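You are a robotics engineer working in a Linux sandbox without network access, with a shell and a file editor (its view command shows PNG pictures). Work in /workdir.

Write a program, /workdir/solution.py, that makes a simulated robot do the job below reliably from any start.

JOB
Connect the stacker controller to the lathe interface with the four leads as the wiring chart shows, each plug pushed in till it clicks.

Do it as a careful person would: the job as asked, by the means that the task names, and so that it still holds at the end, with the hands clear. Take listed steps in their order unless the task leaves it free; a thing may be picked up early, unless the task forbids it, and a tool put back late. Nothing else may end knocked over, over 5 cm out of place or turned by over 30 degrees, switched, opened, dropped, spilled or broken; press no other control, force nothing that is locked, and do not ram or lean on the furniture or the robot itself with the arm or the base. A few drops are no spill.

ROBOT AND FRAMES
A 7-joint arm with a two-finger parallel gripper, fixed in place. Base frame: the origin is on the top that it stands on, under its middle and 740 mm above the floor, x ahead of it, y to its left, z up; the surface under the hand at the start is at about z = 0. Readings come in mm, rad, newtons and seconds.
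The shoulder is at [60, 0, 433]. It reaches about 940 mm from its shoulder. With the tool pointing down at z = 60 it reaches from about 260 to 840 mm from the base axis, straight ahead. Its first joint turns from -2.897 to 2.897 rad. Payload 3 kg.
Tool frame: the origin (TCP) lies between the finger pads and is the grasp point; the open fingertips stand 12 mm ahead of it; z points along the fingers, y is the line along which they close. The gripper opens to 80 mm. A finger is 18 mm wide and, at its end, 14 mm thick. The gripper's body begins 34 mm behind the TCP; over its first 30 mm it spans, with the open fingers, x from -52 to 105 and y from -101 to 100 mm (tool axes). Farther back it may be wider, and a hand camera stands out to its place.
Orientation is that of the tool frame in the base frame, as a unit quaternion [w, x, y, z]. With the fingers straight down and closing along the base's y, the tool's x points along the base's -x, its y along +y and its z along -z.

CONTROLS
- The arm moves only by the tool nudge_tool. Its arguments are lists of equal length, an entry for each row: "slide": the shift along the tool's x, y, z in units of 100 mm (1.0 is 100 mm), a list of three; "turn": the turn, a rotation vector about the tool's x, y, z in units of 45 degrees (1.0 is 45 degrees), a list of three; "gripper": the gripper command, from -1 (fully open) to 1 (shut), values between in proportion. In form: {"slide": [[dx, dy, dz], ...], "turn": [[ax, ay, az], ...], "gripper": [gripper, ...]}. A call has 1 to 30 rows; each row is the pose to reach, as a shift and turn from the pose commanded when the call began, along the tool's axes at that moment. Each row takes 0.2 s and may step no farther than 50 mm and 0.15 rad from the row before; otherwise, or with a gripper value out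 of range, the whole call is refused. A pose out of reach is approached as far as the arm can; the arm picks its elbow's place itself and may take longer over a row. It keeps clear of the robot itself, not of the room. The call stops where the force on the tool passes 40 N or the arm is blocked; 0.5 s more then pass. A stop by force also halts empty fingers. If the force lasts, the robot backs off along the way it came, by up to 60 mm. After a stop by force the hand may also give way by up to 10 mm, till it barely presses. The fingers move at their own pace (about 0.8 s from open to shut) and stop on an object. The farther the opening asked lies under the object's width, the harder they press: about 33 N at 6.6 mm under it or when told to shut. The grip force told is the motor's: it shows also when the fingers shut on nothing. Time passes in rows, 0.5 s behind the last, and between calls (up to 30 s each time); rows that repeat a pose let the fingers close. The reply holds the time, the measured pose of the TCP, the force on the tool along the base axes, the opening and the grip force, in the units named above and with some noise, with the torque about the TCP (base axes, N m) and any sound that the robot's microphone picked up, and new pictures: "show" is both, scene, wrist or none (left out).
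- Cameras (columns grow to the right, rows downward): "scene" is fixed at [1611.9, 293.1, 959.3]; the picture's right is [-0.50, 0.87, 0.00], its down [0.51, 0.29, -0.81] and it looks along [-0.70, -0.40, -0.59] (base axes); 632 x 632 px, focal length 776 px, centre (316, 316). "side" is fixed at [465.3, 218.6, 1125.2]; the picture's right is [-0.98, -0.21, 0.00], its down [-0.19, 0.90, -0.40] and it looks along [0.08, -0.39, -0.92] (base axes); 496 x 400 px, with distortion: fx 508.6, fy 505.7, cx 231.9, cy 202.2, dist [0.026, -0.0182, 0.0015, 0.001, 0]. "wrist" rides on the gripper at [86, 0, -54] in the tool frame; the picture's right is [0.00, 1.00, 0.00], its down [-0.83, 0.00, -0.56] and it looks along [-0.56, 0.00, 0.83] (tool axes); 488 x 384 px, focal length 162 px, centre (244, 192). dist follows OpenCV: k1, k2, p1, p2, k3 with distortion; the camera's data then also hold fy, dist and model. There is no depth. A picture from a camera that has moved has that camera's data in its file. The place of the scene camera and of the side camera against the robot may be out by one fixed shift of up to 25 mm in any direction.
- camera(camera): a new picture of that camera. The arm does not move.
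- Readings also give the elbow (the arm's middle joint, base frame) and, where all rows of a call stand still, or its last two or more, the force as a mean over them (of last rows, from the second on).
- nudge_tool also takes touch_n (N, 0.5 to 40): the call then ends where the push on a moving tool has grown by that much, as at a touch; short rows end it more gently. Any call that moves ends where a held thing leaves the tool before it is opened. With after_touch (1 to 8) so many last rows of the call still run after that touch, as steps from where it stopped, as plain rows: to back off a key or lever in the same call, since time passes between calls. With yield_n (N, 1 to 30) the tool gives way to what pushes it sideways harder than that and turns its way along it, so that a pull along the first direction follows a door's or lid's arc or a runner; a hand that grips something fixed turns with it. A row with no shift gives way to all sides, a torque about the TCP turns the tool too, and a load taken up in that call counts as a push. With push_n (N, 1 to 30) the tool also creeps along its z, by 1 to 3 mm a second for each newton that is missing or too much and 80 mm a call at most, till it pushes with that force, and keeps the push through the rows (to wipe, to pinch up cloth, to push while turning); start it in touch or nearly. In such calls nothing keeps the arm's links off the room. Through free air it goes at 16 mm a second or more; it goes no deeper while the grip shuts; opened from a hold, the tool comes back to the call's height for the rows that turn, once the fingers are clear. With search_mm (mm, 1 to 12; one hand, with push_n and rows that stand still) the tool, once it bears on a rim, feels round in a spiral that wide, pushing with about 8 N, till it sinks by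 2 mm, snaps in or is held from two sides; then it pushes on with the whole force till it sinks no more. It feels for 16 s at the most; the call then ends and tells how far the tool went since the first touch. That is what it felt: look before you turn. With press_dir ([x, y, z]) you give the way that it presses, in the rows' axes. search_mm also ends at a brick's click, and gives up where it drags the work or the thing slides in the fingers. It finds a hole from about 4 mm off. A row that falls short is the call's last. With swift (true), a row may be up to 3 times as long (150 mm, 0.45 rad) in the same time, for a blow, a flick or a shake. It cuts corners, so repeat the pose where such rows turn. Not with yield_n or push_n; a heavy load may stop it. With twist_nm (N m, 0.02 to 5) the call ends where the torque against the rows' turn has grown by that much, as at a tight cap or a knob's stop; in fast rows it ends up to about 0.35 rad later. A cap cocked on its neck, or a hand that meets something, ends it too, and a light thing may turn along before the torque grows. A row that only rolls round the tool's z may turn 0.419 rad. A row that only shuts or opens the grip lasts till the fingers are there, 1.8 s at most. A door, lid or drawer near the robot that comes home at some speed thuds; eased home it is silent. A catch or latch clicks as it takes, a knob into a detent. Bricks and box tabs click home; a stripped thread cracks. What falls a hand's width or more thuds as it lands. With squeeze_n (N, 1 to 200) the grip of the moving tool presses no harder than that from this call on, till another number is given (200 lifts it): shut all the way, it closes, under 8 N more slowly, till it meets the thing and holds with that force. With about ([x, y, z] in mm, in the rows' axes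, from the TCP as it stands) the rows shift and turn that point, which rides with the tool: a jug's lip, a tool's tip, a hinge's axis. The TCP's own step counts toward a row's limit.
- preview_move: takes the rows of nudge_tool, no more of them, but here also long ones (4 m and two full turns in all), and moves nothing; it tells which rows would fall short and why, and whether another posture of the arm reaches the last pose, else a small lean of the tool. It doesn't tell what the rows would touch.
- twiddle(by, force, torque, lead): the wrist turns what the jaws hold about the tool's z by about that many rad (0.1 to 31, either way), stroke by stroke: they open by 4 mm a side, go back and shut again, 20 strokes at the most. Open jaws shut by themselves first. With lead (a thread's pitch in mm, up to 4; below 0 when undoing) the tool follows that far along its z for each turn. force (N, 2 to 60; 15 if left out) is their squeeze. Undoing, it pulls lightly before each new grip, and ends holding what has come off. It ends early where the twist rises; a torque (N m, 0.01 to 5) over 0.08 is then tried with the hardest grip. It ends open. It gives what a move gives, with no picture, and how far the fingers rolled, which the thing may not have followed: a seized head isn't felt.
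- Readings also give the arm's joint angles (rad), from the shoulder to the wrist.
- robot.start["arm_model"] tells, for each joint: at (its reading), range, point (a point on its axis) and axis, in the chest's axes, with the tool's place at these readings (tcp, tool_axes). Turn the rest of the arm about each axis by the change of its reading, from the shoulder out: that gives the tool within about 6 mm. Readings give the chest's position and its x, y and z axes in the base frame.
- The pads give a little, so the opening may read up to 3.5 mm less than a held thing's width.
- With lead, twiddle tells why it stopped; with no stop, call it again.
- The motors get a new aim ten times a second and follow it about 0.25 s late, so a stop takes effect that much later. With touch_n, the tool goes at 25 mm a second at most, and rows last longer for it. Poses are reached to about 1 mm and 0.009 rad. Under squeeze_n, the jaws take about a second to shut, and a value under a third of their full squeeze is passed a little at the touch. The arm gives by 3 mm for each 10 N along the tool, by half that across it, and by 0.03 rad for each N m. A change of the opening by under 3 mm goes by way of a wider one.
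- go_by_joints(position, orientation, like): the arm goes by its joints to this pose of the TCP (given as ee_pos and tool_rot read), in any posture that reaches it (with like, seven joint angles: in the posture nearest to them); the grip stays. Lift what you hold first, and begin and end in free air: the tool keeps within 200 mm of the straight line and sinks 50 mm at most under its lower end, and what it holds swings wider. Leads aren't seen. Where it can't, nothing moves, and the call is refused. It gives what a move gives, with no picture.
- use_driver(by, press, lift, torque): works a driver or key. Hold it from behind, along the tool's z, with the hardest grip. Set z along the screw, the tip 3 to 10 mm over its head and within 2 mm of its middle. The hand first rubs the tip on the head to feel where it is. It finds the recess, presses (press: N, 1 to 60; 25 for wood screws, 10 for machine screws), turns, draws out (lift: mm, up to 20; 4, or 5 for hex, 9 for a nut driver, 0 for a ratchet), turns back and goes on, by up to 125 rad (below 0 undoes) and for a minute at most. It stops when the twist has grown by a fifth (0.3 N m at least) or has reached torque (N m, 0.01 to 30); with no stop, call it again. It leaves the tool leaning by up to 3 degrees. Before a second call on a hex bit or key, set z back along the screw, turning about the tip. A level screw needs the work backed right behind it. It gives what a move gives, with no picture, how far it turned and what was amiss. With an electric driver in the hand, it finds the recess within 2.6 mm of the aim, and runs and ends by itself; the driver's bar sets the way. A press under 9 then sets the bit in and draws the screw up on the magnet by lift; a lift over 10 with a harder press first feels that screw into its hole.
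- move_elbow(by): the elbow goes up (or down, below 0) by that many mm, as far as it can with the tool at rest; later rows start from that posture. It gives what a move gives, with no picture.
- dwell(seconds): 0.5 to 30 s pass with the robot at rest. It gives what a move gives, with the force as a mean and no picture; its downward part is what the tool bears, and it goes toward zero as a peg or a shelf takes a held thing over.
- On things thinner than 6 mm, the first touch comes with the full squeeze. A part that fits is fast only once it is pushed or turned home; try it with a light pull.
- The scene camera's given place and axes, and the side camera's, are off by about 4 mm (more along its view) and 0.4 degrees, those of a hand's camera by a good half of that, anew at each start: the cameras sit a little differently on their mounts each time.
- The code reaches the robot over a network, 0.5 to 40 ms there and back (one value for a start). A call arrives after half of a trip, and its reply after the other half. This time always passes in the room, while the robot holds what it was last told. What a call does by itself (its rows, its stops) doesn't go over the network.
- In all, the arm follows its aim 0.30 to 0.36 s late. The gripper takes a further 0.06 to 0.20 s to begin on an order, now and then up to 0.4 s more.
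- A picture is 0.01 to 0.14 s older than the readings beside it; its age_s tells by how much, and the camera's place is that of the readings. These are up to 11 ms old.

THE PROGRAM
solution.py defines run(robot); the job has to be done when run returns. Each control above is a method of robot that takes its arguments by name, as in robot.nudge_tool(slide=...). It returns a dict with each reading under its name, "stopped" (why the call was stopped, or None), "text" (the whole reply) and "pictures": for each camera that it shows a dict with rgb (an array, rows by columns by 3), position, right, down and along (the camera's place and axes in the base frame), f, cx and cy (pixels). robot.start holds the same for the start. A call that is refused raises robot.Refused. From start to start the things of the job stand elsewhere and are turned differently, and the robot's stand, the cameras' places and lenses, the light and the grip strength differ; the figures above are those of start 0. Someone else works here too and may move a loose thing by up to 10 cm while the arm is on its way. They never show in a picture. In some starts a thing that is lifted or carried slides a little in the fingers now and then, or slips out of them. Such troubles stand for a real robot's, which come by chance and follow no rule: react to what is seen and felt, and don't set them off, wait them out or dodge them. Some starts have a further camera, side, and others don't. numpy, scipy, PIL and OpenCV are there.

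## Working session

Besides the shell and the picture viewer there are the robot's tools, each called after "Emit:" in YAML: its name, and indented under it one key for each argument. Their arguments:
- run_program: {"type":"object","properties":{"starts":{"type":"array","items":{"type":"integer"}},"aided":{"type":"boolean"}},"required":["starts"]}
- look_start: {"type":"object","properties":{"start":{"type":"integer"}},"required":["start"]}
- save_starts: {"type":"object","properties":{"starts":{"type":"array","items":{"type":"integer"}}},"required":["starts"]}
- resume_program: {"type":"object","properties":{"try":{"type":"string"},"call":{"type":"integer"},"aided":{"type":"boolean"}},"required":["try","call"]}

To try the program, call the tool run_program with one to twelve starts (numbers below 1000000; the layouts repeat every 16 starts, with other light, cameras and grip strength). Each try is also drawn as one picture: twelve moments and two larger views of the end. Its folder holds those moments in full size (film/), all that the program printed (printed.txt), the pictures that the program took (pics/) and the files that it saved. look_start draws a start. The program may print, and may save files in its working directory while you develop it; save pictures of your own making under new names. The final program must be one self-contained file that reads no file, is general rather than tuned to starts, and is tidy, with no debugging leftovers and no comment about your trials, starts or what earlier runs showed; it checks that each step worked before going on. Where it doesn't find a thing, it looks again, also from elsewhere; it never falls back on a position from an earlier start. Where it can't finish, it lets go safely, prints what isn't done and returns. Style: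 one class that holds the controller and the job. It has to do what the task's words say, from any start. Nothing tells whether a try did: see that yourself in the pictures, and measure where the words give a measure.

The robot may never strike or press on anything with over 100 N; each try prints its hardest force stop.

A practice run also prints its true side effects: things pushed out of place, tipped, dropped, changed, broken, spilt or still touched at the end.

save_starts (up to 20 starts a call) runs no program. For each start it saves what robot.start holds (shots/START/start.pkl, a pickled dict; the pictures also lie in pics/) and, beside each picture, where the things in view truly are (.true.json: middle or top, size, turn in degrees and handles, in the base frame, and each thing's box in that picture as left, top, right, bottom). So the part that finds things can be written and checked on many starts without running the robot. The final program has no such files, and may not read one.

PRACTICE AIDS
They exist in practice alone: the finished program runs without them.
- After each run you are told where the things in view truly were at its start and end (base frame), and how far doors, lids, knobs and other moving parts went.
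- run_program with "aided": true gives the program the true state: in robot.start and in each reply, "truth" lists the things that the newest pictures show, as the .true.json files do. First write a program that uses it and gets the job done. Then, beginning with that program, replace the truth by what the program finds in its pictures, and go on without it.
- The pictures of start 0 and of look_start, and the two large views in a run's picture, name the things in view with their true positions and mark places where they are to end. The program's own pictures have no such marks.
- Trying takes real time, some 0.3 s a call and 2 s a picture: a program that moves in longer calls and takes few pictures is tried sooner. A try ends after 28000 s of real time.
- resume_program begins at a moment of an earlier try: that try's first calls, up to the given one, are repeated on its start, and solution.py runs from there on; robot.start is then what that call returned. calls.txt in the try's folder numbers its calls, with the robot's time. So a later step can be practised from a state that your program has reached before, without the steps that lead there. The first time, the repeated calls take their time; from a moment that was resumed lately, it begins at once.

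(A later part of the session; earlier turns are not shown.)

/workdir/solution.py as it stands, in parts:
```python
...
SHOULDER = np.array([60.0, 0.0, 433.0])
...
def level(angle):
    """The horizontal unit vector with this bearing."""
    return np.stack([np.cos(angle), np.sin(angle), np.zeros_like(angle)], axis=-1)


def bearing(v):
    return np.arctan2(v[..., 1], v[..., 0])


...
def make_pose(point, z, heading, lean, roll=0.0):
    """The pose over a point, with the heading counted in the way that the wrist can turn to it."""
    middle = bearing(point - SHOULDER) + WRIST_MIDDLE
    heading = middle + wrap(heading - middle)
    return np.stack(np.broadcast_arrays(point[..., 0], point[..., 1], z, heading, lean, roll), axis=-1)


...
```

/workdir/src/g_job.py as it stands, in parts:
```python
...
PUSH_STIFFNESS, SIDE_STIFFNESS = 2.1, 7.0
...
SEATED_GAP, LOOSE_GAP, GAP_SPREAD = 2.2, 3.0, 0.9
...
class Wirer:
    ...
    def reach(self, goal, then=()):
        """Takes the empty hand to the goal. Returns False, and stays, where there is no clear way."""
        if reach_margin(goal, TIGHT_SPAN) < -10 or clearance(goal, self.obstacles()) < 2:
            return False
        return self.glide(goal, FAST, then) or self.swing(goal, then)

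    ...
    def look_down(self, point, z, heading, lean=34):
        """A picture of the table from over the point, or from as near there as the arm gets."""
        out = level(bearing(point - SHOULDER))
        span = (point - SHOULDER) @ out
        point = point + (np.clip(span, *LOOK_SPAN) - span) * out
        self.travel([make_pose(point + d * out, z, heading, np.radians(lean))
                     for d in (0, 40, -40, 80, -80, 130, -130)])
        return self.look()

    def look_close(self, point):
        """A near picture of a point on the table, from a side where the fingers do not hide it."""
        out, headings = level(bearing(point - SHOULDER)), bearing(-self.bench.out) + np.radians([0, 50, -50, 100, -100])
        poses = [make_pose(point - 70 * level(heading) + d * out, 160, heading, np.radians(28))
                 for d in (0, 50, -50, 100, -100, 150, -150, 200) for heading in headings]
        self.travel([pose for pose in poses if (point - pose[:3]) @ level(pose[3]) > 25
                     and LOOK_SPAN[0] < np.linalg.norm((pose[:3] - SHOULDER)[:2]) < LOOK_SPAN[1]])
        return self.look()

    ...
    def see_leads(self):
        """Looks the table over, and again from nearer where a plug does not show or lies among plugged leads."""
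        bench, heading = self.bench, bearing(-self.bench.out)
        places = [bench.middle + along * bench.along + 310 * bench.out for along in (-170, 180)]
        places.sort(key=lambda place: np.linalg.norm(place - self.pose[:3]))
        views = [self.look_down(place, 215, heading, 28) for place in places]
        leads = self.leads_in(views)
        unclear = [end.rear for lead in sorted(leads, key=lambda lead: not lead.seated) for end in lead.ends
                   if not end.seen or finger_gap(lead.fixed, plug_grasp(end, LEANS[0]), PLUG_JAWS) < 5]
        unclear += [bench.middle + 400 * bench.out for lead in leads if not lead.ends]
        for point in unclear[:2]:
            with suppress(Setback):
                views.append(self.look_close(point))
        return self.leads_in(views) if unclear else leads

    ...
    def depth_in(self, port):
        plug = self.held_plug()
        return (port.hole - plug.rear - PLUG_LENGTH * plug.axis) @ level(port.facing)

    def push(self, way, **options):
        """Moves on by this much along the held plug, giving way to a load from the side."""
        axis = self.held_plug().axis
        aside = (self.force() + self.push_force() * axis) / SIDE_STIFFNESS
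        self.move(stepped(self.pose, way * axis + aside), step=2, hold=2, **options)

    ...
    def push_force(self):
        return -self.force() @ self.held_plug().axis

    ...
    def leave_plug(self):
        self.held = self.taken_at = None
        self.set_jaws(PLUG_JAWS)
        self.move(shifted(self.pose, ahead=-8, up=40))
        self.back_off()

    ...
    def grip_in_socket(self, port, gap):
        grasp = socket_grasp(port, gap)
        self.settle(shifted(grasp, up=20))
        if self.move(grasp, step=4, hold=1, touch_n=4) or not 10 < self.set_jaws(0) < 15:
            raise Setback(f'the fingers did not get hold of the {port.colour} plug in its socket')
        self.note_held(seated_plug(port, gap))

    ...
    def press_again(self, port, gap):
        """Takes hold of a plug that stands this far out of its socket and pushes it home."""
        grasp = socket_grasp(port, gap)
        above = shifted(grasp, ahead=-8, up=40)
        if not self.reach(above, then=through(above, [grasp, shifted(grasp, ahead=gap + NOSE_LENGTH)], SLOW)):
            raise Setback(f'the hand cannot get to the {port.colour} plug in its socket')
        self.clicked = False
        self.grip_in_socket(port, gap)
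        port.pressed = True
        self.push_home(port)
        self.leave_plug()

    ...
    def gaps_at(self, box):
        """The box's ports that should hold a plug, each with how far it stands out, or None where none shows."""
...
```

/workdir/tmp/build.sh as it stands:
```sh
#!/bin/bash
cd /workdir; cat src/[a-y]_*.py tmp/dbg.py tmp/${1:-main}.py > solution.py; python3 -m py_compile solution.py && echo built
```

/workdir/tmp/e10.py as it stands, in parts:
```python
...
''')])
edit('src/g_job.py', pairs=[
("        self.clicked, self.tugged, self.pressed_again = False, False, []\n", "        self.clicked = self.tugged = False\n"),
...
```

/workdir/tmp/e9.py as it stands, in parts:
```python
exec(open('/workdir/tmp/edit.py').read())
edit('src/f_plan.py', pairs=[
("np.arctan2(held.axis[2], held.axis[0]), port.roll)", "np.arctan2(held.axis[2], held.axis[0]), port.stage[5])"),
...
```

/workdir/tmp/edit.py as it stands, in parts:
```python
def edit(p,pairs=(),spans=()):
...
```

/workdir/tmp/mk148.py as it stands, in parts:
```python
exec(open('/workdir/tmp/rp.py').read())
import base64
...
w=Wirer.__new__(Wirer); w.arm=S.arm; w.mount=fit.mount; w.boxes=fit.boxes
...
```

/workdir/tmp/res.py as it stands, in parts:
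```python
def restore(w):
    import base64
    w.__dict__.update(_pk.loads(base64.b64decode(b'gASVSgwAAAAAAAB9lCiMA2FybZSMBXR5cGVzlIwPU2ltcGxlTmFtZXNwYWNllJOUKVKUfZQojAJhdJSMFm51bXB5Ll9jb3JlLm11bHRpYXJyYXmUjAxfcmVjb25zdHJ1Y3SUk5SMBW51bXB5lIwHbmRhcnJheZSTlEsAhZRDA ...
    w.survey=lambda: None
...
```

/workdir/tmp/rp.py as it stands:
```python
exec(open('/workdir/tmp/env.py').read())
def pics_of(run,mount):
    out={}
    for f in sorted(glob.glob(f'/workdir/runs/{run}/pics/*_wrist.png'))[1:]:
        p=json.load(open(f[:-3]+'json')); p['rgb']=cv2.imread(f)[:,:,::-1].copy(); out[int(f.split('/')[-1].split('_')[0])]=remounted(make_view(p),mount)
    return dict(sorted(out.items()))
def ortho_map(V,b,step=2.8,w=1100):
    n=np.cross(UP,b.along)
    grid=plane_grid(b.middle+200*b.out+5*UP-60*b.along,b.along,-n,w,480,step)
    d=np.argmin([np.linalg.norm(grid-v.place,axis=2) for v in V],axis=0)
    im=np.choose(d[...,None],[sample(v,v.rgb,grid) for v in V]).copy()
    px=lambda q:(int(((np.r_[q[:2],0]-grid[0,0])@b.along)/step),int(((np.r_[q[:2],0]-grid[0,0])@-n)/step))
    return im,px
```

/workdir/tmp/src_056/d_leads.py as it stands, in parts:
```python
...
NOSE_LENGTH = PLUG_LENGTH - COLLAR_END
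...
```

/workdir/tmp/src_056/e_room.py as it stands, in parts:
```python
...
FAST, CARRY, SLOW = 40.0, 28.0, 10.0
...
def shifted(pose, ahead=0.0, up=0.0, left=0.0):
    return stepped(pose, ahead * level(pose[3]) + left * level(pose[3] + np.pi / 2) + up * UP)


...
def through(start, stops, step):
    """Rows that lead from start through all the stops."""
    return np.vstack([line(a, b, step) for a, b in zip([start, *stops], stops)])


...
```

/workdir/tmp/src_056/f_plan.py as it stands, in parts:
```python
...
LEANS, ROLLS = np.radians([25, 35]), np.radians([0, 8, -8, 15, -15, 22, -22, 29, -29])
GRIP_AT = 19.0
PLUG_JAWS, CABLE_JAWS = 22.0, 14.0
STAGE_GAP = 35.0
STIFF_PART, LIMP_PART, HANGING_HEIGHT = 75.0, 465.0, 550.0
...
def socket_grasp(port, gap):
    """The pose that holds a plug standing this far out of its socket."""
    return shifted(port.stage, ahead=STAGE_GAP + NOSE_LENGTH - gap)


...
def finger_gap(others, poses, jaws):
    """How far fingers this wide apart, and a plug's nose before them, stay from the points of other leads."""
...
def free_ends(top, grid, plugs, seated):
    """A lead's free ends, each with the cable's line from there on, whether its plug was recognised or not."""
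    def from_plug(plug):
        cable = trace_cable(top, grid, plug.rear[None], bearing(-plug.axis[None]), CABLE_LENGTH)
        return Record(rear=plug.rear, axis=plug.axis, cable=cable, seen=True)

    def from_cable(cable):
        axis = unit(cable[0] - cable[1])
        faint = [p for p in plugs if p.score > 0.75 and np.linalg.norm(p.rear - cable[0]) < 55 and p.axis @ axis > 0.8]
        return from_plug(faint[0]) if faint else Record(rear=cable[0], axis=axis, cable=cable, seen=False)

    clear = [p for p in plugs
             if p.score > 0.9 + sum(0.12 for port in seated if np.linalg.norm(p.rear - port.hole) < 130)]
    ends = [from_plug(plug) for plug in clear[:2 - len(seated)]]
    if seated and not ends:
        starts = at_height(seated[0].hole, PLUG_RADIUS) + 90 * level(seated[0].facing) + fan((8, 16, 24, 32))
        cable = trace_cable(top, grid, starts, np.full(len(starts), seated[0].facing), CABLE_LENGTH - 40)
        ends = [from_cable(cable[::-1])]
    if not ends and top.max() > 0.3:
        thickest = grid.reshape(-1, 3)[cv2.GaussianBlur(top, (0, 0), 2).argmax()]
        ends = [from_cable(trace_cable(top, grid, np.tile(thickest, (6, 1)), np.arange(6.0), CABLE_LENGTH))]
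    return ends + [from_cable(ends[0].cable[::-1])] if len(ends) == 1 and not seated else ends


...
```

```bash
cd /workdir; sed -n 1,60p runs/060_start148/log.txt | cut -c1-190 | grep -v "^= fit_plug"; echo; grep -A14 "> push_home" runs/058_start152/log.txt | cut -c1-200 | head -34; echo; cat runs/0[45]*_start*/log.txt 2>/dev/null | grep -c "> push_home"; cat runs/0[45]*_start*/log.txt | grep -oE "\] (a |A )?[a-zA-Z'\[][^0-9]*$" | grep -iE "snap|click|pop|thud" | sort | uniq -c
```

```text
   #1 nudge 16  t 983.2 [235.7, -327.0, 131.5] F [0.4, 0.4, 0.2] w 22.1 j [-1.8  0.3  0.6  2.7 -2.3  0.5 -0.5]  
   #2 camera pic 2
= gap_at 0.82 (0.1s)
= gap_at 1.34 (0.2s)
= gap_at 2.92 (0.2s)
= gap_at 0.95 (0.1s)
   #3 nudge 8  t 986.2 [294.5, -161.4, 113.5] F [0.8, 0.1, -0.1] w 22.1 j [-1.5  0.4  0.9  2.9 -2.   0.8 -0.3]  
   #4 nudge 9  t 988.7 [187.8, -368.2, 98.0] F [-0.2, 0.0, 0.0] w 22.1 j [-1.8  0.5  0.4  2.5 -2.4  0.4 -0.6]  
   #5 nudge 4  t 990.2 [191.9, -375.6, 78.2] F [-0.9, 0.6, 0.1] w 22.1 j [-1.8  0.6  0.4  2.5 -2.4  0.4 -0.6]  
   #6 nudge 2  t 991.2 [190.5, -375.4, 79.2] F [0.5, -0.4, 0.0] w 22.1 j [-1.8  0.6  0.4  2.5 -2.4  0.4 -0.6]  
   #7 nudge 7 {'touch_n': 4} t 993.3 [190.1, -378.3, 58.9] F [0.0, 0.0, -0.2] w 22.1 j [-1.8  0.6  0.4  2.5 -2.5  0.5 -0.6]  
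   #8 nudge 3  t 994.8 [190.0, -378.2, 58.9] F [1.0, 0.6, -0.7] w 13.5 j [-1.8  0.6  0.4  2.5 -2.5  0.4 -0.6]  
= push_force 0.39 (0.0s)
   #9 nudge 3  t 996.0 [190.0, -378.1, 58.8] F [1.5, -3.3, 1.0] w 13.5 j [-1.8  0.6  0.4  2.5 -2.5  0.5 -0.6]  
= depth_in 8.99 (0.0s)
= push_force -2.98 (0.0s)
= push_force -2.98 (0.0s)
   #10 nudge 3  t 997.3 [190.0, -378.1, 58.8] F [1.0, -5.4, -0.3] w 13.5 j [-1.8  0.6  0.4  2.5 -2.5  0.5 -0.6]  
= depth_in 9.02 (0.0s)
= push_force -6.24 (0.0s)
= push_force -6.24 (0.0s)
   #11 nudge 3  t 998.6 [190.1, -377.8, 58.7] F [0.3, -9.2, 0.3] w 13.5 j [-1.8  0.6  0.4  2.5 -2.5  0.5 -0.6]  
= depth_in 8.72 (0.0s)
= push_force -10.30 (0.0s)
= push_force -10.30 (0.0s)
   #12 nudge 3  t 999.9 [190.1, -377.1, 58.4] F [0.1, -10.6, -0.2] w 13.5 j [-1.8  0.6  0.4  2.5 -2.5  0.5 -0.6]  
= depth_in 8.05 (0.0s)
= push_force -10.90 (0.0s)
= push_force -10.90 (0.0s)
   #13 nudge 4  t 1001.3 [190.1, -376.9, 58.5] F [-1.6, -4.4, -0.2] w 13.5 j [-1.8  0.6  0.4  2.5 -2.5  0.5 -0.6]  
= depth_in 7.82 (0.0s)
= push_force -4.73 (0.0s)
= push_force -4.73 (0.0s)
= push_force -4.73 (0.0s)
   #14 nudge 4  t 1002.8 [190.1, -377.0, 58.6] F [0.9, -0.2, -0.2] w 13.5 j [-1.8  0.6  0.4  2.5 -2.5  0.5 -0.6]  
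= depth_in 7.89 (0.0s)
= push_force -0.68 (0.0s)
= push_force -0.68 (0.0s)
= push_force -0.68 (0.0s)
   #15 nudge 4  t 1004.3 [190.1, -377.0, 58.7] F [-0.7, 2.4, 1.2] w 13.4 j [-1.8  0.6  0.4  2.5 -2.5  0.4 -0.6]  
= depth_in 7.85 (0.0s)
= push_force 3.16 (0.0s)
= push_force 3.16 (0.0s)
= push_force 3.16 (0.0s)
   #16 nudge 4  t 1005.7 [190.0, -377.0, 58.8] F [-0.1, 7.8, 1.6] w 13.4 j [-1.8  0.6  0.4  2.5 -2.5  0.4 -0.6]  
= depth_in 7.82 (0.0s)
= push_force 7.55 (0.0s)
= push_force 7.55 (0.0s)
= push_force 7.55 (0.0s)
   #17 nudge 4  t 1007.2 [189.9, -378.6, 59.1] F [-0.4, 9.3, 2.9] w 13.4 j [-1.8  0.6  0.4  2.4 -2.5  0.4 -0.6]  
= depth_in 9.41 (0.0s)
= push_force 9.56 (0.0s)
= push_force 9.56 (0.0s)
= push_force 9.56 (0.0s)
   #18 nudge 4  t 1008.7 [189.9, -379.2, 59.2] F [-0.3, 12.4, 2.6] w 13.4 j [-1.8  0.6  0.4  2.4 -2.5  0.4 -0.6]  
= depth_in 9.98 (0.0s)

> push_home
= depth_in 2.96 (0.0s)
= push_force 2.97 (0.0s)
= push_force 2.97 (0.0s)
   #50 nudge 11  t 142.3 [340.0, -327.4, 59.4] F [-1.2, 22.0, 3.3] w 12.9 j [-0.4  0.7 -0.4  2.2 -2.4  0.1  0.1] snap 
= push_force 21.62 (0.0s)
= push_force 21.62 (0.0s)
   #51 nudge 7  t 144.4 [340.0, -327.3, 59.1] F [0.1, 0.5, -3.6] w 12.9 j [-0.4  0.7 -0.4  2.3 -2.4  0.1  0.1]  
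   #52 nudge 3  t 146.1 [339.9, -327.1, 60.2] F [-0.3, -0.4, 0.1] w 22.1 j [-0.4  0.7 -0.4  2.3 -2.4  0.1  0.1]  
   #53 nudge 5  t 147.8 [340.1, -318.1, 99.4] F [0.8, -0.5, 0.6] w 22.1 j [-0.3  0.6 -0.6  2.3 -2.3  0.  -0. ]  
   #54 nudge 9  t 150.3 [368.4, -111.7, 109.7] F [-0.5, 0.2, -0.4] w 22.1 j [ 0.5  0.5 -0.8  2.7 -1.6  0.1 -0.2]  
> see_leads
   #55 nudge 6  t 152.2 [420.1, -84.4, 214.3] F [0.4, -0.4, 0.7] w 22.1 j [ 0.5 -0.  -0.7  2.8 -1.   0.6 -0.8]  
   #56 camera pic 56
   #57 nudge 8  t 154.5 [580.1, -41.6, 215.3] F [0.1, -0.2, 0.2] w 22.1 j [ 0.5  0.4 -0.5  2.3 -0.6  0.6 -1.1]  
--
> push_home
= depth_in 3.28 (0.0s)
= push_force 4.47 (0.0s)
= push_force 4.47 (0.0s)
   #74 nudge 10  t 206.1 [509.9, -327.5, 59.3] F [-5.4, 23.6, 3.9] w 13.1 j [-0.1  0.9 -0.5  2.2 -0.5  0.  -1.4] snap 
= push_force 23.17 (0.0s)
= push_force 23.17 (0.0s)
   #75 nudge 8  t 208.3 [509.8, -327.4, 59.2] F [2.9, -2.4, -3.4] w 13.1 j [-0.1  0.9 -0.5  2.2 -0.5  0.  -1.4]  
   #76 nudge 3  t 210.3 [509.9, -327.4, 59.1] F [-0.2, 1.3, 1.2] w 22.1 j [-0.1  0.9 -0.5  2.2 -0.5  0.  -1.4]  
   #77 nudge 5  t 212.0 [508.7, -318.8, 100.4] F [0.9, 0.2, -0.1] w 22.1 j [-0.   0.7 -0.6  2.2 -0.6  0.1 -1.5]  
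   #78 nudge 9  t 214.5 [453.8, -112.1, 109.0] F [0.4, -0.6, -0.1] w 22.1 j [ 0.6  0.6 -0.8  2.6 -0.5  0.1 -1.1]  
> see_leads
   #79 nudge 8  t 216.8 [580.1, -38.3, 216.4] F [0.4, -1.1, -0.4] w 22.1 j [ 0.7  0.4 -0.7  2.3 -0.4  0.6 -1.2]  
   #80 camera pic 80
   #81 nudge 16  t 220.7 [419.8, -87.9, 215.4] F [0.5, -1.0, -0.2] w 22.1 j [ 0.7 -0.  -0.9  2.8 -1.1  0.6 -0.8]  
--
> push_home
= depth_in 3.02 (0.0s)

434
      1 ] pop 
    406 ] snap 
```

```bash
cd /workdir; python3 - <<'E'
import glob,re
n=0; miss=[]
for f in sorted(glob.glob('runs/0[3-5]*_start*/log.txt')):
    L=open(f).read().split('\n')
    for i,l in enumerate(L):
        if l=='> push_home':
            j=i+1
            while j<len(L) and not L[j].startswith(('>','@')): j+=1
            k=i-1
            while k>0 and not L[k].startswith(('> enter','> press_again')): k-=1
            n+=1
            if not any('snap' in x or 'click' in x for x in L[k:j]): miss.append((f,i,L[k]))
print(n,len(miss))
for m in miss: print(m)
E
sed -n '327,357p' runs/057_start148/calls.txt | awk '{printf "%s %s (%.1f) %s; ",$1,$2,$2-p,$4; p=$2}'
```

```text
929 32
('runs/030_start45/log.txt', 404, '> press_again')
('runs/030_start45/log.txt', 424, '> press_again')
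('runs/032_start55/log.txt', 438, '> press_again')
('runs/032_start56/log.txt', 559, '> press_again')
('runs/032_start60/log.txt', 174, '> enter')
('runs/034_start68/log.txt', 423, '> press_again')
('runs/034_start72/log.txt', 508, '> press_again')
('runs/038_start75/log.txt', 195, '> enter')
('runs/038_start85/log.txt', 440, '> press_again')
('runs/039_start89/log.txt', 369, '> press_again')
('runs/039_start91/log.txt', 407, '> press_again')
('runs/039_start95/log.txt', 396, '> press_again')
('runs/040_start102/log.txt', 387, '> press_again')
('runs/041_start15/log.txt', 107, '> enter')
('runs/043_start14/log.txt', 574, '> press_again')
('runs/044_start15/log.txt', 123, '> enter')
('runs/044_start31/log.txt', 105, '> enter')
('runs/044_start63/log.txt', 107, '> enter')
('runs/045_start111/log.txt', 105, '> enter')
('runs/045_start111/log.txt', 440, '> press_again')
('runs/045_start120/log.txt', 488, '> press_again')
('runs/056_start1000/log.txt', 323, '> enter')
('runs/056_start1000/log.txt', 355, '> press_again')
('runs/056_start1000/log.txt', 623, '> press_again')
('runs/056_start1000/log.txt', 668, '> press_again')
('runs/056_start1148/log.txt', 389, '> press_again')
('runs/056_start1148/log.txt', 435, '> press_again')
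('runs/056_start134/log.txt', 388, '> press_again')
('runs/056_start143/log.txt', 386, '> press_again')
('runs/059_start152/log.txt', 109, '> enter')
('runs/059_start152/log.txt', 144, '> press_again')
('runs/059_start152/log.txt', 177, '> press_again')
327 905.2 (905.2) camera; 328 906.7 (1.5) nudge_tool; 329 907.7 (1.0) nudge_tool; 330 909.6 (1.9) nudge_tool; 331 912.1 (2.5) nudge_tool; 332 913.4 (1.3) nudge_tool; 333 916.0 (2.6) nudge_tool; 334 918.9 (2.9) nudge_tool; 335 920.4 (1.5) nudge_tool; 336 923.0 (2.6) nudge_tool; 337 925.3 (2.3) nudge_tool; 338 927.0 (1.7) nudge_tool; 339 929.5 (2.5) nudge_tool; 340 931.8 (2.3) nudge_tool; 341 931.8 (0.0) camera; 342 934.4 (2.6) nudge_tool; 343 936.9 (2.5) nudge_tool; 344 938.1 (1.2) nudge_tool; 345 939.2 (1.1) nudge_tool; 346 940.2 (1.0) nudge_tool; 347 942.1 (1.9) nudge_tool; 348 943.6 (1.5) nudge_tool; 349 946.5 (2.9) nudge_tool; 350 947.9 (1.4) nudge_tool; 351 950.4 (2.5) nudge_tool; 352 951.9 (1.5) nudge_tool; 353 953.5 (1.6) nudge_tool; 354 956.0 (2.5) nudge_tool; 355 958.7 (2.7) nudge_tool; 356 958.7 (0.0) camera; 357 961.0 (2.3) nudge_tool; 
```

```bash
cd /workdir; sed -n '88,205p' runs/059_start152/log.txt | grep -vE "^= (fit_plug|push_force)" | sed -E 's/ j \[[^]]*\]//' | cut -c1-170
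```

```text
   #61 camera pic 61
  HELD tip [34.26, -0.07, -13.62] rear [-18.74, -0.05, -13.74]
> enter
   #62 nudge 4  t 1506.6 [459.8, -306.1, 62.3] F [0.0, 0.4, 0.6] w 13.1  
   #63 nudge 2  t 1507.7 [460.0, -306.1, 64.2] F [0.3, 0.2, 0.5] w 13.1  
   #64 nudge 2  t 1508.8 [459.2, -306.7, 63.8] F [-0.2, 0.2, -0.6] w 13.1  
   #65 nudge 10 {'touch_n': 10} t 1510.5 [460.1, -309.9, 63.6] F [0.7, 1.1, -0.4] w 13.1  stopped in row 6: the force on the tool changed by as much as was aske
= depth_in -6.92 (0.0s)
= depth_in -6.92 (0.0s)
= depth_in 0.08 (0.0s)
   #66 nudge 9  t 1513.0 [460.7, -298.4, 63.9] F [-0.7, -0.1, 0.3] w 13.1  
   #67 nudge 3  t 1514.3 [459.6, -299.2, 48.5] F [0.7, 0.0, 0.2] w 13.1  
   #68 nudge 2  t 1515.4 [459.7, -299.5, 46.5] F [-0.6, -0.2, -0.8] w 13.1  
   #69 nudge 2  t 1516.5 [460.2, -300.4, 47.5] F [0.9, 0.0, -0.3] w 13.1  
   #70 nudge 10 {'touch_n': 10} t 1519.2 [460.3, -313.1, 46.7] F [-1.9, 4.6, 2.2] w 13.1  
= depth_in 3.28 (0.0s)
= depth_in 3.28 (0.0s)
= depth_in 3.28 (0.0s)
> push_home
= depth_in 3.28 (0.0s)
   #71 nudge 10  t 1521.9 [460.1, -316.0, 45.4] F [-3.1, 24.5, -1.8] w 13.1  
= depth_in 6.22 (0.0s)
   #72 nudge 6  t 1523.8 [460.0, -320.8, 43.7] F [-3.7, 28.2, -1.8] w 13.0  
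   #73 nudge 9  t 1526.3 [459.8, -320.6, 44.2] F [0.1, 4.8, -5.0] w 13.0  
= depth_in 10.81 (0.0s)
   #74 nudge 3  t 1528.2 [459.9, -320.4, 44.2] F [0.4, 0.9, 0.2] w 22.0  
   #75 nudge 5  t 1529.9 [459.5, -315.5, 85.8] F [0.4, -0.6, -0.1] w 22.0  
   #76 nudge 9  t 1532.4 [430.5, -111.1, 109.9] F [-0.6, 0.1, 0.0] w 22.0  
> check_seats
   #77 nudge 9  t 1534.9 [298.8, -280.7, 135.9] F [-0.8, -0.1, 0.1] w 22.0  
   #78 camera pic 78
= gap_at 0.74 (0.1s)
= gap_at 0.37 (0.0s)
= gap_at 0.60 (0.1s)
= gap_at 1.74 (0.1s)
   #79 nudge 8  t 1537.4 [347.5, -111.8, 109.7] F [0.2, 0.1, -0.3] w 22.0  
> press_again
   #80 nudge 9  t 1540.0 [242.5, -319.2, 99.5] F [-0.9, -0.9, -0.4] w 22.0  
   #81 nudge 4  t 1541.5 [239.8, -325.3, 79.5] F [0.2, -0.4, -0.2] w 22.0  
   #82 nudge 2  t 1542.5 [240.1, -327.5, 78.2] F [0.2, 0.3, 0.5] w 22.0  
   #83 nudge 2  t 1543.6 [239.5, -326.9, 79.6] F [0.8, -0.2, -0.7] w 22.0  
   #84 nudge 7 {'touch_n': 4} t 1545.7 [239.3, -327.3, 58.5] F [-0.5, -0.7, -0.1] w 22.0  
   #85 nudge 3  t 1547.4 [239.5, -327.3, 58.7] F [-0.1, 0.7, -0.2] w 13.0  
> push_home
= depth_in 10.26 (0.0s)
   #86 nudge 8  t 1549.7 [240.0, -328.8, 59.0] F [-2.8, 18.0, 2.4] w 13.0  
= depth_in 11.64 (0.0s)
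   #87 nudge 5  t 1551.4 [240.0, -329.0, 59.0] F [-1.5, 27.2, 1.1] w 13.0  
   #88 nudge 8  t 1553.7 [240.0, -328.8, 58.7] F [0.6, 2.8, -0.7] w 13.0  
   #89 nudge 3  t 1555.2 [239.6, -330.0, 59.6] F [0.6, 0.4, 0.1] w 22.2  
   #90 nudge 5  t 1556.9 [239.4, -322.5, 98.9] F [0.3, -0.1, 0.3] w 22.2  
   #91 nudge 9  t 1559.4 [320.0, -109.3, 112.6] F [-0.6, -0.3, -0.2] w 22.2  
   #92 nudge 10  t 1562.2 [534.1, -242.1, 133.3] F [-0.6, 0.2, 0.5] w 22.2  
   #93 camera pic 93
= gap_at 1.04 (0.1s)
= gap_at 1.01 (0.0s)
= gap_at 0.95 (0.1s)
= gap_at 9.30 (0.2s)
   #94 nudge 7  t 1564.6 [467.4, -110.7, 109.8] F [0.2, -0.2, 0.1] w 22.2  
> press_again
   #95 nudge 9  t 1567.1 [458.2, -311.8, 97.7] F [-0.4, -0.2, -0.6] w 22.2  
   #96 nudge 4  t 1568.6 [461.0, -320.1, 79.8] F [0.3, 0.4, -1.1] w 22.2  
   #97 nudge 2  t 1569.7 [459.5, -319.5, 78.8] F [-0.3, -0.1, -0.7] w 22.2  
   #98 nudge 6 {'touch_n': 4} t 1571.6 [459.8, -320.2, 59.6] F [0.8, 0.1, -0.6] w 22.2  
   #99 nudge 3  t 1573.1 [459.8, -320.1, 59.7] F [-0.6, 1.5, -0.3] w 12.6  
> push_home
= depth_in 2.70 (0.0s)
   #100 nudge 11  t 1576.0 [460.0, -326.4, 58.7] F [-4.1, 21.5, 1.1] w 12.6  
= depth_in 8.82 (0.0s)
   #101 nudge 5  t 1577.7 [460.1, -330.1, 58.9] F [-4.1, 25.7, 0.2] w 12.6  
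   #102 nudge 8  t 1580.0 [459.9, -329.5, 59.6] F [3.2, 2.7, -0.6] w 12.6  
   #103 nudge 3  t 1581.9 [458.5, -331.6, 60.6] F [-0.5, -0.4, 0.3] w 21.5  
   #104 nudge 5  t 1583.6 [458.6, -324.1, 99.7] F [-0.1, 0.2, -1.0] w 21.5  
   #105 nudge 9  t 1586.1 [427.6, -111.1, 110.3] F [-0.1, -0.4, 0.4] w 21.5  
= check_seats False (0.7s)
> check_seats
   #106 nudge 9  t 1588.6 [299.8, -281.1, 134.5] F [-0.2, -1.2, -0.6] w 21.5  
   #107 camera pic 107
= gap_at 0.37 (0.1s)
= gap_at 0.37 (0.1s)
= gap_at 0.75 (0.1s)
= gap_at 0.43 (0.1s)
   #108 nudge 8  t 1591.2 [349.0, -111.0, 110.8] F [-0.3, 0.5, -0.1] w 21.5  
```

```bash
cd /workdir; sed -n '305,375p' runs/056_start1000/log.txt | grep -vE "^= (fit_plug|push_force)" | sed -E 's/ j \[[^]]*\]//' | cut -c1-170; echo ......; sed -n '595,700p' runs/056_start1000/log.txt | grep -E "gap_at|^>|snap|pop"| sed -E 's/ j \[[^]]*\]//' | cut -c1-170 | tr '\n' ';'
```

```text
   #204 nudge 4  t 601.9 [272.9, -19.9, 32.0] F [0.7, 0.3, 0.6] w 21.9  
   #205 nudge 2  t 603.0 [270.2, -21.5, 34.1] F [0.1, 0.6, 0.0] w 21.9  
   #206 nudge 2  t 604.1 [271.5, -21.4, 34.0] F [-0.1, -0.6, -0.1] w 21.9  
   #207 nudge 13 {'touch_n': 3} t 607.3 [271.1, -21.0, 16.4] F [0.0, 0.6, 0.8] w 21.9  
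   #208 nudge 3  t 609.2 [271.0, -21.1, 16.4] F [1.0, -0.1, 0.4] w 13.2  
   #209 nudge 12 {'touch_n': 5.0} t 619.5 [303.2, -195.3, 109.7] F [0.5, 0.0, 0.1] w 12.4  
   #210 nudge 12 {'touch_n': 5.0} t 627.7 [190.1, -282.9, 61.2] F [0.3, 0.3, -0.7] w 12.4  
   #211 camera pic 211
  HELD tip [35.74, 0.0, -9.4] rear [-17.26, -0.0, -9.4]
> enter
   #212 nudge 4  t 629.2 [189.7, -306.0, 59.7] F [0.1, 0.1, 0.8] w 12.4  
   #213 nudge 2  t 630.3 [189.9, -304.4, 59.3] F [-0.1, -0.4, 0.1] w 12.4  
   #214 nudge 10 {'touch_n': 10} t 632.9 [189.8, -316.9, 57.7] F [0.8, 6.7, -0.3] w 12.4  
= depth_in 1.97 (0.0s)
= depth_in 1.97 (0.0s)
   #215 nudge 3 {'push_n': 9, 'search_mm': 5, 'press_dir': [0.9056994811210468, -5.4638976226828516e-05, 0.42392033085433506]} t 649.8 [187.0, -324.4, 58.0] F [9.4, 8.3, 
= depth_in 9.43 (0.0s)
> push_home
= depth_in 9.43 (0.0s)
   #216 nudge 6  t 651.7 [187.4, -325.7, 56.5] F [10.2, 23.3, 3.6] w 13.1  
= depth_in 10.63 (0.0s)
   #217 nudge 4  t 653.1 [188.9, -327.0, 56.3] F [10.1, 24.2, -1.2] w 12.8  
   #218 nudge 8  t 655.4 [189.0, -326.1, 57.4] F [6.2, 3.3, -0.4] w 12.7  
= depth_in 11.17 (0.0s)
   #219 nudge 3  t 657.3 [189.2, -326.0, 57.6] F [0.1, 0.1, 0.2] w 21.3  
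   #220 nudge 5  t 659.0 [186.7, -318.0, 96.0] F [0.3, -0.1, 0.1] w 21.3  
   #221 nudge 9  t 661.5 [294.4, -111.9, 107.6] F [-0.2, -0.4, 0.4] w 21.3  
> check_seats
   #222 nudge 8  t 663.7 [302.3, -280.2, 138.3] F [0.4, -0.8, 0.3] w 21.3  
   #223 camera pic 223
= gap_at 1.92 (0.1s)
= gap_at 9.00 (0.1s)
= gap_at 1.32 (0.1s)
   #224 nudge 8  t 666.3 [346.9, -113.7, 107.9] F [0.9, -0.7, -0.1] w 21.3  
> press_again
   #225 nudge 10  t 669.0 [193.1, -310.9, 102.3] F [0.2, 0.6, 0.3] w 21.3  
   #226 nudge 4  t 670.4 [189.4, -319.7, 77.1] F [-1.0, 0.3, 0.7] w 21.3  
   #227 nudge 2  t 671.5 [190.0, -319.1, 79.1] F [0.1, -0.6, 0.7] w 21.3  
   #228 nudge 7 {'touch_n': 4} t 673.6 [189.7, -318.7, 59.0] F [0.4, 0.3, -0.3] w 21.3  
   #229 nudge 3  t 675.0 [189.7, -318.7, 59.0] F [1.3, 0.7, 0.6] w 12.7  
> push_home
= depth_in 3.00 (0.0s)
   #230 nudge 11  t 677.9 [189.5, -325.6, 57.6] F [0.6, 24.7, 0.3] w 12.7  
= depth_in 9.63 (0.0s)
   #231 nudge 4  t 679.4 [189.7, -328.0, 58.5] F [-0.8, 24.3, 0.1] w 12.7  
   #232 nudge 8  t 681.6 [190.0, -327.8, 58.7] F [-2.7, 4.3, -0.6] w 12.7  
   #233 nudge 3  t 683.5 [190.0, -327.8, 58.8] F [-0.5, 0.6, -0.2] w 21.5  
   #234 nudge 5  t 685.2 [191.5, -320.0, 97.7] F [0.1, -0.5, 0.1] w 21.5  
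   #235 nudge 9  t 687.7 [293.3, -109.6, 110.5] F [-0.4, 0.4, 0.0] w 21.5  
   #236 nudge 10  t 690.4 [536.1, -239.1, 133.4] F [0.1, 0.3, -0.2] w 21.5  
   #237 camera pic 237
= gap_at 1.52 (0.1s)
......
   #363 nudge 10  t 1014.4 [239.9, -328.5, 59.2] F [-1.6, 18.6, 6.0] w 12.9 snap ;> check_seats;= gap_at 1.68 (0.1s);= gap_at 2.53 (0.0s);= gap_at 1.04 (0.0s);= gap_at 1.03 (0.2s);> press_again;> push_home;= gap_at 1.40 (0.0s);= gap_at 0.91 (0.0s);= gap_at 1.05 (0.0s);= gap_at 1.77 (0.1s);> check_seats;= gap_at 2.30 (0.1s);= gap_at 1.90 (0.0s);= gap_at 1.64 (0.1s);= gap_at 1.85 (0.1s);> press_again;> push_home;= gap_at 1.68 (0.1s);= gap_at 0.84 (0.1s);= gap_at 1.36 (0.0s);= gap_at 1.39 (0.1s);> check_seats;= gap_at 0.91 (0.1s);
```

```bash
cd /workdir; cat > tmp/body_pull.py <<'E'
def main(w):
    restore(w)
    for port in (w.ports[2], w.ports[0]):
        ports, gaps = w.gaps_at(w.boxes[0]); print(np.round(gaps, 1))
        gap = gaps[[p is port for p in ports].index(True)]
        grasp = socket_grasp(port, gap); above = shifted(grasp, ahead=-8, up=40)
        w.reach(above, then=through(above, [grasp, shifted(grasp, ahead=gap + NOSE_LENGTH)], SLOW))
        w.grip_in_socket(port, gap)
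        out = []
        def rec(): out.append('%.1f/%.0f%s' % (w.depth_in(port), w.push_force(), w.reply.get('heard') or ''))
        for _ in range(25):
            w.push(-1.5); rec()
            if w.depth_in(port) < 2.5: break
        out.append('|')
        for _ in range(25):
            w.push(2.0); rec()
            if w.push_force() > 22: break
        print(port.colour, ' '.join(out))
        w.push(1 - w.push_force() / PUSH_STIFFNESS)
        w.leave_plug()
    print(np.round(w.gaps_at(w.boxes[0])[1], 1))
E
python3 tmp/mk148.py tmp/body_pull.py; tmp/build.sh res; grep -cE "snap" runs/059_start152/log.txt runs/056_start1000/log.txt runs/045_start111/log.txt; sed -n '92,120p' runs/045_start111/log.txt | grep -vE "^= (fit_plug|push_force)" | sed -E 's/ j \[[^]]*\]//' | cut -c1-150
```

```text
[ 190.64 -331.96   59.      4.71    0.44    0.  ]
built
runs/059_start152/log.txt:2
runs/056_start1000/log.txt:8
runs/045_start111/log.txt:8
   #57 nudge 2  t 174.1 [650.1, 284.2, 64.2] F [0.2, 0.6, 0.7] w 12.9  
   #58 nudge 10 {'touch_n': 10} t 176.3 [655.5, 280.1, 64.5] F [-0.2, 1.8, -0.9] w 12.9  stopped in row 9: the force on the tool changed by as much as
= depth_in -3.92 (0.0s)
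= depth_in -3.92 (0.0s)
= depth_in 0.11 (0.0s)
   #59 nudge 9  t 178.8 [647.8, 288.4, 64.8] F [-0.3, -0.4, -0.2] w 12.9  
   #60 nudge 2  t 179.9 [647.2, 286.1, 54.9] F [-0.7, 0.5, 1.0] w 12.9  
   #61 nudge 10 {'touch_n': 10} t 182.6 [656.0, 277.0, 54.6] F [-3.4, 1.5, 0.9] w 12.9  
= depth_in 2.72 (0.0s)
= depth_in 2.72 (0.0s)
= depth_in 2.72 (0.0s)
> push_home
= depth_in 2.72 (0.0s)
   #62 nudge 11  t 185.4 [658.8, 274.5, 54.7] F [-21.6, 13.8, 0.9] w 12.9  
= depth_in 6.40 (0.0s)
   #63 nudge 6  t 187.3 [662.3, 271.4, 53.9] F [-25.4, 16.1, -0.8] w 12.9  
   #64 nudge 9  t 189.8 [662.1, 271.2, 54.0] F [-0.7, 6.5, -4.8] w 12.9  
= depth_in 11.08 (0.0s)
   #65 nudge 3  t 191.9 [662.0, 271.3, 54.1] F [-0.2, 0.5, 0.7] w 21.4  
   #66 nudge 5  t 193.6 [656.5, 273.8, 94.4] F [-0.3, -0.1, -0.6] w 21.4  
```

Emit:
resume_program:
  try: "057_start148"
  call: 364

```text
start 148: the program ran to its end; ended at 1082 s after 65 calls; force stops 0; side effects: none; picture: runs/061_start148/film.png
truly, at the start (base frame, mm): yellow lead middle [434.0, -309.0, 4.0]; yellow plug middle [712.0, -327.0, 7.0], turned -83.0 degrees; yellow plug middle [155.0, -275.0, 7.0], turned -88.0 degrees; blue lead middle [405.0, -129.0, 3.0]; blue plug middle [689.0, -108.0, 7.0], turned -85.0 degrees; blue plug middle [122.0, -150.0, 7.0], turned -85.0 degrees; red lead middle [408.0, -286.0, 3.0]; red plug middle [683.0, -246.0, 7.0], turned -92.0 degrees; red plug middle [135.0, -332.0, 7.0], turned -94.0 degrees; green lead middle [283.0, -181.0, 3.0]; green plug middle [562.0, -127.0, 7.0], turned -66.0 degrees; green plug middle [4.0, -236.0, 7.0], turned -78.0 degrees
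truly, at the end (base frame, mm): yellow lead middle [402.0, -256.0, 22.0]; yellow plug middle [560.0, -384.0, 50.0], turned -29.0 degrees; yellow plug middle [240.0, -384.0, 49.0], turned 92.0 degrees; blue lead middle [327.0, -266.0, 28.0]; blue plug middle [510.0, -384.0, 50.0], turned -158.0 degrees; blue plug middle [140.0, -384.0, 50.0], turned 0.0 degrees; red lead middle [340.0, -255.0, 26.0]; red plug middle [460.0, -384.0, 50.0], turned -7.0 degrees; red plug middle [290.0, -385.0, 50.0], turned 166.0 degrees; green lead middle [297.0, -242.0, 28.0]; green plug middle [410.0, -384.0, 50.0], turned 0.0 degrees; green plug middle [190.0, -384.0, 49.0], turned -1.0 degrees
[0.7 1.4 2.8 1. ]
green 9.2/-3 9.3/-8 8.9/-10 7.1/-11 3.2/-8 -1.1/-0pop | 1.0/1 2.0/3 3.7/4 4.7/7 5.4/9 8.2/11 10.0/10snap 10.2/13 10.3/16 10.3/20 10.4/23
[1.4 1.3 1.2 1. ]
red 10.5/-1 10.5/-4 10.5/-9 8.8/-9 6.8/-9 2.9/-5 0.4/-0pop | 0.4/2 1.9/3 2.7/5 4.4/5 5.2/8 6.0/11 9.2/10snap 10.6/9 10.6/14 10.6/19 10.6/22 10.6/26
[0.6 1.4 1.5 1. ]
real 55 calls 65
```

```bash
cd /workdir; for r in 059_start152 056_start1000 045_start111; do echo $r; grep -nE "snap|pop|^> (press_again|enter)|^@" runs/$r/log.txt | sed -E 's/ j \[[^]]*\]//' | cut -c1-130 | grep -vE "shift|sweep"; done | head -70
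cat > tmp/body_pull.py <<'E'
def main(w):
    restore(w)
    for port in (w.ports[0],):
        ports, gaps = w.gaps_at(w.boxes[0]); print(np.round(gaps, 1))
        gap = gaps[[p is port for p in ports].index(True)]
        grasp = socket_grasp(port, gap); above = shifted(grasp, ahead=-8, up=40)
        w.reach(above, then=through(above, [grasp, shifted(grasp, ahead=gap + NOSE_LENGTH)], SLOW))
        w.grip_in_socket(port, gap)
        out = []
        def rec(): out.append('%.1f/%.0f%s' % (w.depth_in(port), w.push_force(), w.reply.get('heard') or ''))
        for deep in (4, 6.5, 20):
            for _ in range(25):
                w.push(-2); rec()
                if w.depth_in(port) < -2: break
            out.append('|')
            for _ in range(25):
                w.push(1.5); rec()
                if w.push_force() > 22 or w.depth_in(port) > deep: break
            out.append('||')
        print(port.colour, ' '.join(out))
        w.push(1 - w.push_force() / PUSH_STIFFNESS)
        w.leave_plug()
E
python3 tmp/mk148.py tmp/body_pull.py; tmp/build.sh res
```

```text
059_start152
14:@ PLAN 1 green lathe cost 354 [ -61.5 -282.8   15.7  157.4   25.     0. ] top 110
27:> enter
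40:   #24 nudge 10  t 1407.0 [239.9, -327.1, 60.1] F [-2.5, 17.7, 1.6] w 13.0 snap 
78:@ PLAN 5 green stacker cost 97 [ 519.4 -126.    15.7  292.4   25.     0. ] top 119
91:> enter
138:> press_again
172:> press_again
217:> press_again
228:   #118 nudge 10  t 1608.3 [459.8, -326.1, 60.2] F [-4.4, 22.0, 7.4] w 12.5 snap 
056_start1000
55:@ PLAN 3 red lathe cost 256 [  54.8 -314.4   15.7  187.5   25.     0. ] top 119
69:> enter
82:   #54 nudge 9  t 150.4 [340.0, -327.1, 59.3] F [-5.7, 19.2, 2.7] w 12.8 snap 
101:@ PLAN 5 red stacker cost 7 [ 557.9 -115.8   15.7   90.    25.     0. ] top 119
115:> enter
128:   #82 nudge 11  t 223.0 [509.9, -326.9, 60.5] F [-5.0, 18.9, 1.9] w 13.0 snap 
167:@ PLAN 9 yellow stacker cost 279 [ 778.9 -202.7   15.7  352.5   25.     0. ] top 440
182:> enter
195:   #127 nudge 10  t 379.9 [610.1, -327.1, 58.9] F [-4.7, 19.6, 0.4] w 12.9 snap 
211:@ PLAN 11 yellow lathe cost 17 [ 368.5 -155.9   15.7  232.5   25.     0. ] top 119
224:> enter
238:   #152 nudge 9  t 447.2 [289.3, -327.1, 58.0] F [-0.2, 15.8, 3.1] w 13.1 snap 
301:@ PLAN 17 blue lathe cost 404 [266.9 -20.8  15.7 172.5  25.    0. ] top 110
315:> enter
350:> press_again
389:> press_again
400:   #248 nudge 10  t 710.3 [189.8, -327.6, 59.5] F [0.3, 21.1, 6.4] w 12.7 snap 
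442:@ PLAN 19 blue stacker cost 104 [ 652.9 -105.1   15.7  375.    25.     0. ] top 119
487:@ PLAN 23 blue stacker cost 7 [ 650.9 -148.9   15.7  367.5   25.     0. ] top 119
502:> enter
516:   #317 nudge 7  t 866.4 [560.3, -326.8, 60.8] F [-1.1, 11.1, 1.4] w 13.2 snap 
532:@ PLAN 25 green stacker cost 369 [ 817.  -136.4   15.7  330.    25.     0. ] top 440
545:> enter
558:   #341 nudge 10  t 960.3 [460.0, -327.8, 61.0] F [-4.5, 19.2, 6.0] w 13.0 snap 
572:@ PLAN 27 green lathe cost 13 [541.1 -50.1  15.7 322.5  25.    0. ] top 110
585:> enter
598:   #363 nudge 10  t 1014.4 [239.9, -328.5, 59.2] F [-1.6, 18.6, 6.0] w 12.9 snap 
617:> press_again
663:> press_again
045_start111
36:@ PLAN 1 yellow lathe cost 270 [261.  -80.4  15.7 225.   25.    0. ] top 440
51:> enter
63:   #38 nudge 11  t 131.2 [436.8, 44.3, 59.8] F [-16.0, 14.3, 1.9] w 12.7 snap 
77:@ PLAN 3 yellow stacker cost 96 [552.1 319.9  15.7 322.5  25.    0. ] top 119
90:> enter
133:> press_again
147:   #80 nudge 6  t 219.2 [662.9, 270.4, 60.0] F [-23.5, 13.5, 2.6] w 12.4 snap 
174:@ PLAN 5 red stacker cost 282 [764.  392.7  15.7 375.   25.    0. ] top 440
187:> enter
200:   #108 nudge 7  t 339.9 [592.1, 199.4, 59.2] F [-12.3, 11.6, -2.8] w 12.7 snap 
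236:@ PLAN 9 red lathe cost 10 [377.6 371.1  15.7 262.5  25.    0. ] top 119
249:> enter
260:   #146 nudge 10  t 441.0 [472.2, 79.4, 60.4] F [-17.0, 14.3, 2.4] w 12.8 snap 
274:@ PLAN 11 blue stacker cost 357 [733.  457.3  16.  397.5  35.    0. ] top 260
287:> enter
299:   #167 nudge 8  t 521.6 [627.2, 235.2, 58.7] F [-11.0, 4.5, 1.1] w 12.8 snap 
315:@ PLAN 13 blue lathe cost 100 [343.5 229.6  15.7 277.5  25.    0. ] top 110
327:> enter
335:   #190 nudge 3 {'push_n': 9, 'search_mm': 5, 'press_dir': [0.9080076005242173, -0.00020424279091616705, 0.4189536438260624]} 
353:@ PLAN 15 green stacker cost 368 [597.3 434.6  15.7 397.5  25.    0. ] top 440
367:> enter
379:   #214 nudge 10  t 678.1 [556.6, 164.6, 59.5] F [-18.5, 11.2, 3.3] w 12.8 snap 
393:@ PLAN 17 green lathe cost 10 [278.4 314.5  15.7 277.5  25.    0. ] top 110
404:> enter
417:   #234 nudge 10  t 726.6 [400.4, 9.7, 60.3] F [-14.6, 16.5, 2.9] w 12.8 snap 
436:> press_again
[ 190.64 -331.96   59.      4.71    0.44    0.  ]
built
```

Emit:
resume_program:
  try: "057_start148"
  call: 364

```text
start 148: the program ran to its end; ended at 1075 s after 66 calls; force stops 0; side effects: none; picture: runs/062_start148/film.png
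truly, at the start (base frame, mm): yellow lead middle [434.0, -309.0, 4.0]; yellow plug middle [712.0, -327.0, 7.0], turned -83.0 degrees; yellow plug middle [155.0, -275.0, 7.0], turned -88.0 degrees; blue lead middle [405.0, -129.0, 3.0]; blue plug middle [689.0, -108.0, 7.0], turned -85.0 degrees; blue plug middle [122.0, -150.0, 7.0], turned -85.0 degrees; red lead middle [408.0, -286.0, 3.0]; red plug middle [683.0, -246.0, 7.0], turned -92.0 degrees; red plug middle [135.0, -332.0, 7.0], turned -94.0 degrees; green lead middle [283.0, -181.0, 3.0]; green plug middle [562.0, -127.0, 7.0], turned -66.0 degrees; green plug middle [4.0, -236.0, 7.0], turned -78.0 degrees
truly, at the end (base frame, mm): yellow lead middle [401.0, -256.0, 22.0]; yellow plug middle [560.0, -384.0, 50.0], turned -38.0 degrees; yellow plug middle [240.0, -384.0, 49.0], turned 93.0 degrees; blue lead middle [327.0, -266.0, 28.0]; blue plug middle [510.0, -384.0, 50.0], turned -158.0 degrees; blue plug middle [140.0, -384.0, 50.0], turned 0.0 degrees; red lead middle [341.0, -255.0, 26.0]; red plug middle [460.0, -384.0, 50.0], turned -7.0 degrees; red plug middle [290.0, -384.0, 50.0], turned -127.0 degrees; green lead middle [299.0, -241.0, 28.0]; green plug middle [410.0, -384.0, 50.0], turned 0.0 degrees; green plug middle [190.0, -383.0, 48.0], turned -2.0 degrees
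[0.7 1.4 2.8 1. ]
red 11.3/-5 11.2/-9 8.4/-9 2.4/-2pop 1.1/-0 -1.8/-0 -4.0/0 | -2.4/0 -0.3/-0 0.9/-0 2.0/1 3.0/3 3.7/5 4.9/4 || 4.9/3 4.8/-3 1.5/-1 -0.9/-0 -2.2/-0 | -1.4/-0 0.8/0 1.9/1 2.3/2 2.7/3 4.4/4 5.1/5 5.3/6 6.0/8 6.8/10 || 6.8/7 6.9/4 6.9/-1 6.8/-4 4.1/-3 1.1/-0 -1.7/-0 -3.2/-0 | -2.4/-0 -0.8/-0 0.6/-0 1.0/0 3.0/3 4.7/3 4.7/4 5.1/6 6.0/8 6.7/10 7.2/12 10.0/9snap 11.1/10 11.1/13 11.1/17 11.1/21 11.1/24 ||
real 61 calls 66
```

```bash
cd /workdir; python3 - <<'E'
import sys; sys.path[:0]=['/workdir/tmp']
from edit import edit
edit('src/g_job.py',[
("""        out, headings = level(bearing(point - SHOULDER)), bearing(-self.bench.out) + np.radians([0, 50, -50, 100, -100])
        poses = [make_pose(point - 70 * level(heading) + d * out, 160, heading, np.radians(28))
                 for d in (0, 50, -50, 100, -100, 150, -150, 200) for heading in headings]
""","""        out = level(bearing(point - SHOULDER))
        poses = [make_pose(point - 60 * level(heading) + d * out, 160, heading, np.radians(28))
                 for heading in bearing(-self.bench.out) + np.radians([0, 50, -50, 100, -100])
                 for d in (0, 40, -40, 80, -80, 130, -130, 180)]
"""),
("""        port.pressed = True
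""","""        port.pressed = gap <= LOOSE_GAP
"""),
("""                   if not end.seen or finger_gap(""","""                   if not end.clear or finger_gap("""),
("""again from nearer where a plug does not show or lies among plugged leads.""","""again from nearer where a plug is not clear or lies among plugged leads."""),
])
edit('src/f_plan.py',[
("""        return Record(rear=plug.rear, axis=plug.axis, cable=cable, seen=True)
""","""        return Record(rear=plug.rear, axis=plug.axis, cable=cable, seen=True, clear=plug.score > CLEAR_PLUG)
"""),
("""Record(rear=cable[0], axis=axis, cable=cable, seen=False)""","""Record(rear=cable[0], axis=axis, cable=cable, seen=False, clear=False)"""),
("""if p.score > 0.9 + sum(""","""if p.score > CLEAR_PLUG + sum("""),
("""GRIP_AT = 19.0
""","""GRIP_AT = 19.0
CLEAR_PLUG = 0.9
"""),
])
E
awk 'length>120 {print FILENAME": "$0}' src/*.py; cat src/[a-y]_*.py > solution.py; python3 -m py_compile solution.py && echo ok; diff solution.py tmp/final_057.py
```

```text
ok
701d700
< CLEAR_PLUG = 0.9
788c787
<         return Record(rear=plug.rear, axis=plug.axis, cable=cable, seen=True, clear=plug.score > CLEAR_PLUG)
---
>         return Record(rear=plug.rear, axis=plug.axis, cable=cable, seen=True)
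793c792
<         return from_plug(faint[0]) if faint else Record(rear=cable[0], axis=axis, cable=cable, seen=False, clear=False)
---
>         return from_plug(faint[0]) if faint else Record(rear=cable[0], axis=axis, cable=cable, seen=False)
796c795
<              if p.score > CLEAR_PLUG + sum(0.12 for port in seated if np.linalg.norm(p.rear - port.hole) < 130)]
---
>              if p.score > 0.9 + sum(0.12 for port in seated if np.linalg.norm(p.rear - port.hole) < 130)]
1021d1019
< LOOK_SPAN = (370.0, 700.0)
1215c1213
<         point = point + (np.clip(span, *LOOK_SPAN) - span) * out
---
>         point = point + (np.clip(span, 370, 700) - span) * out
1220,1229d1217
<     def look_close(self, point):
<         """A near picture of a point on the table, from a side where the fingers do not hide it."""
<         out = level(bearing(point - SHOULDER))
<         poses = [make_pose(point - 60 * level(heading) + d * out, 160, heading, np.radians(28))
<                  for heading in bearing(-self.bench.out) + np.radians([0, 50, -50, 100, -100])
<                  for d in (0, 40, -40, 80, -80, 130, -130, 180)]
<         self.travel([pose for pose in poses if (point - pose[:3]) @ level(pose[3]) > 25
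<                      and LOOK_SPAN[0] < np.linalg.norm((pose[:3] - SHOULDER)[:2]) < LOOK_SPAN[1]])
<         return self.look()
< 
1357c1345
<         """Looks the table over, and again from nearer where a plug is not clear or lies among plugged leads."""
---
>         """Looks the table over, and again from nearer where a plug does not show or lies among plugged leads."""
1364c1352
<                    if not end.clear or finger_gap(lead.fixed, plug_grasp(end, LEANS[0]), PLUG_JAWS) < 5]
---
>                    if not end.seen or finger_gap(lead.fixed, plug_grasp(end, LEANS[0]), PLUG_JAWS) < 5]
1368c1356
<                 views.append(self.look_close(point))
---
>                 views.append(self.look_down(point + 60 * bench.out, 160, heading, 28))
1381,1382c1369
<                     if np.linalg.norm(p.rear - plan.plug.rear) < (60 if p.score > 1 else 25)
<                     and p.axis @ plan.plug.axis > 0.8]
---
>                     if np.linalg.norm(p.rear - plan.plug.rear) < 25 and p.axis @ plan.plug.axis > 0.8]
1558c1545
<         port.pressed = gap <= LOOSE_GAP
---
>         port.pressed = True
```

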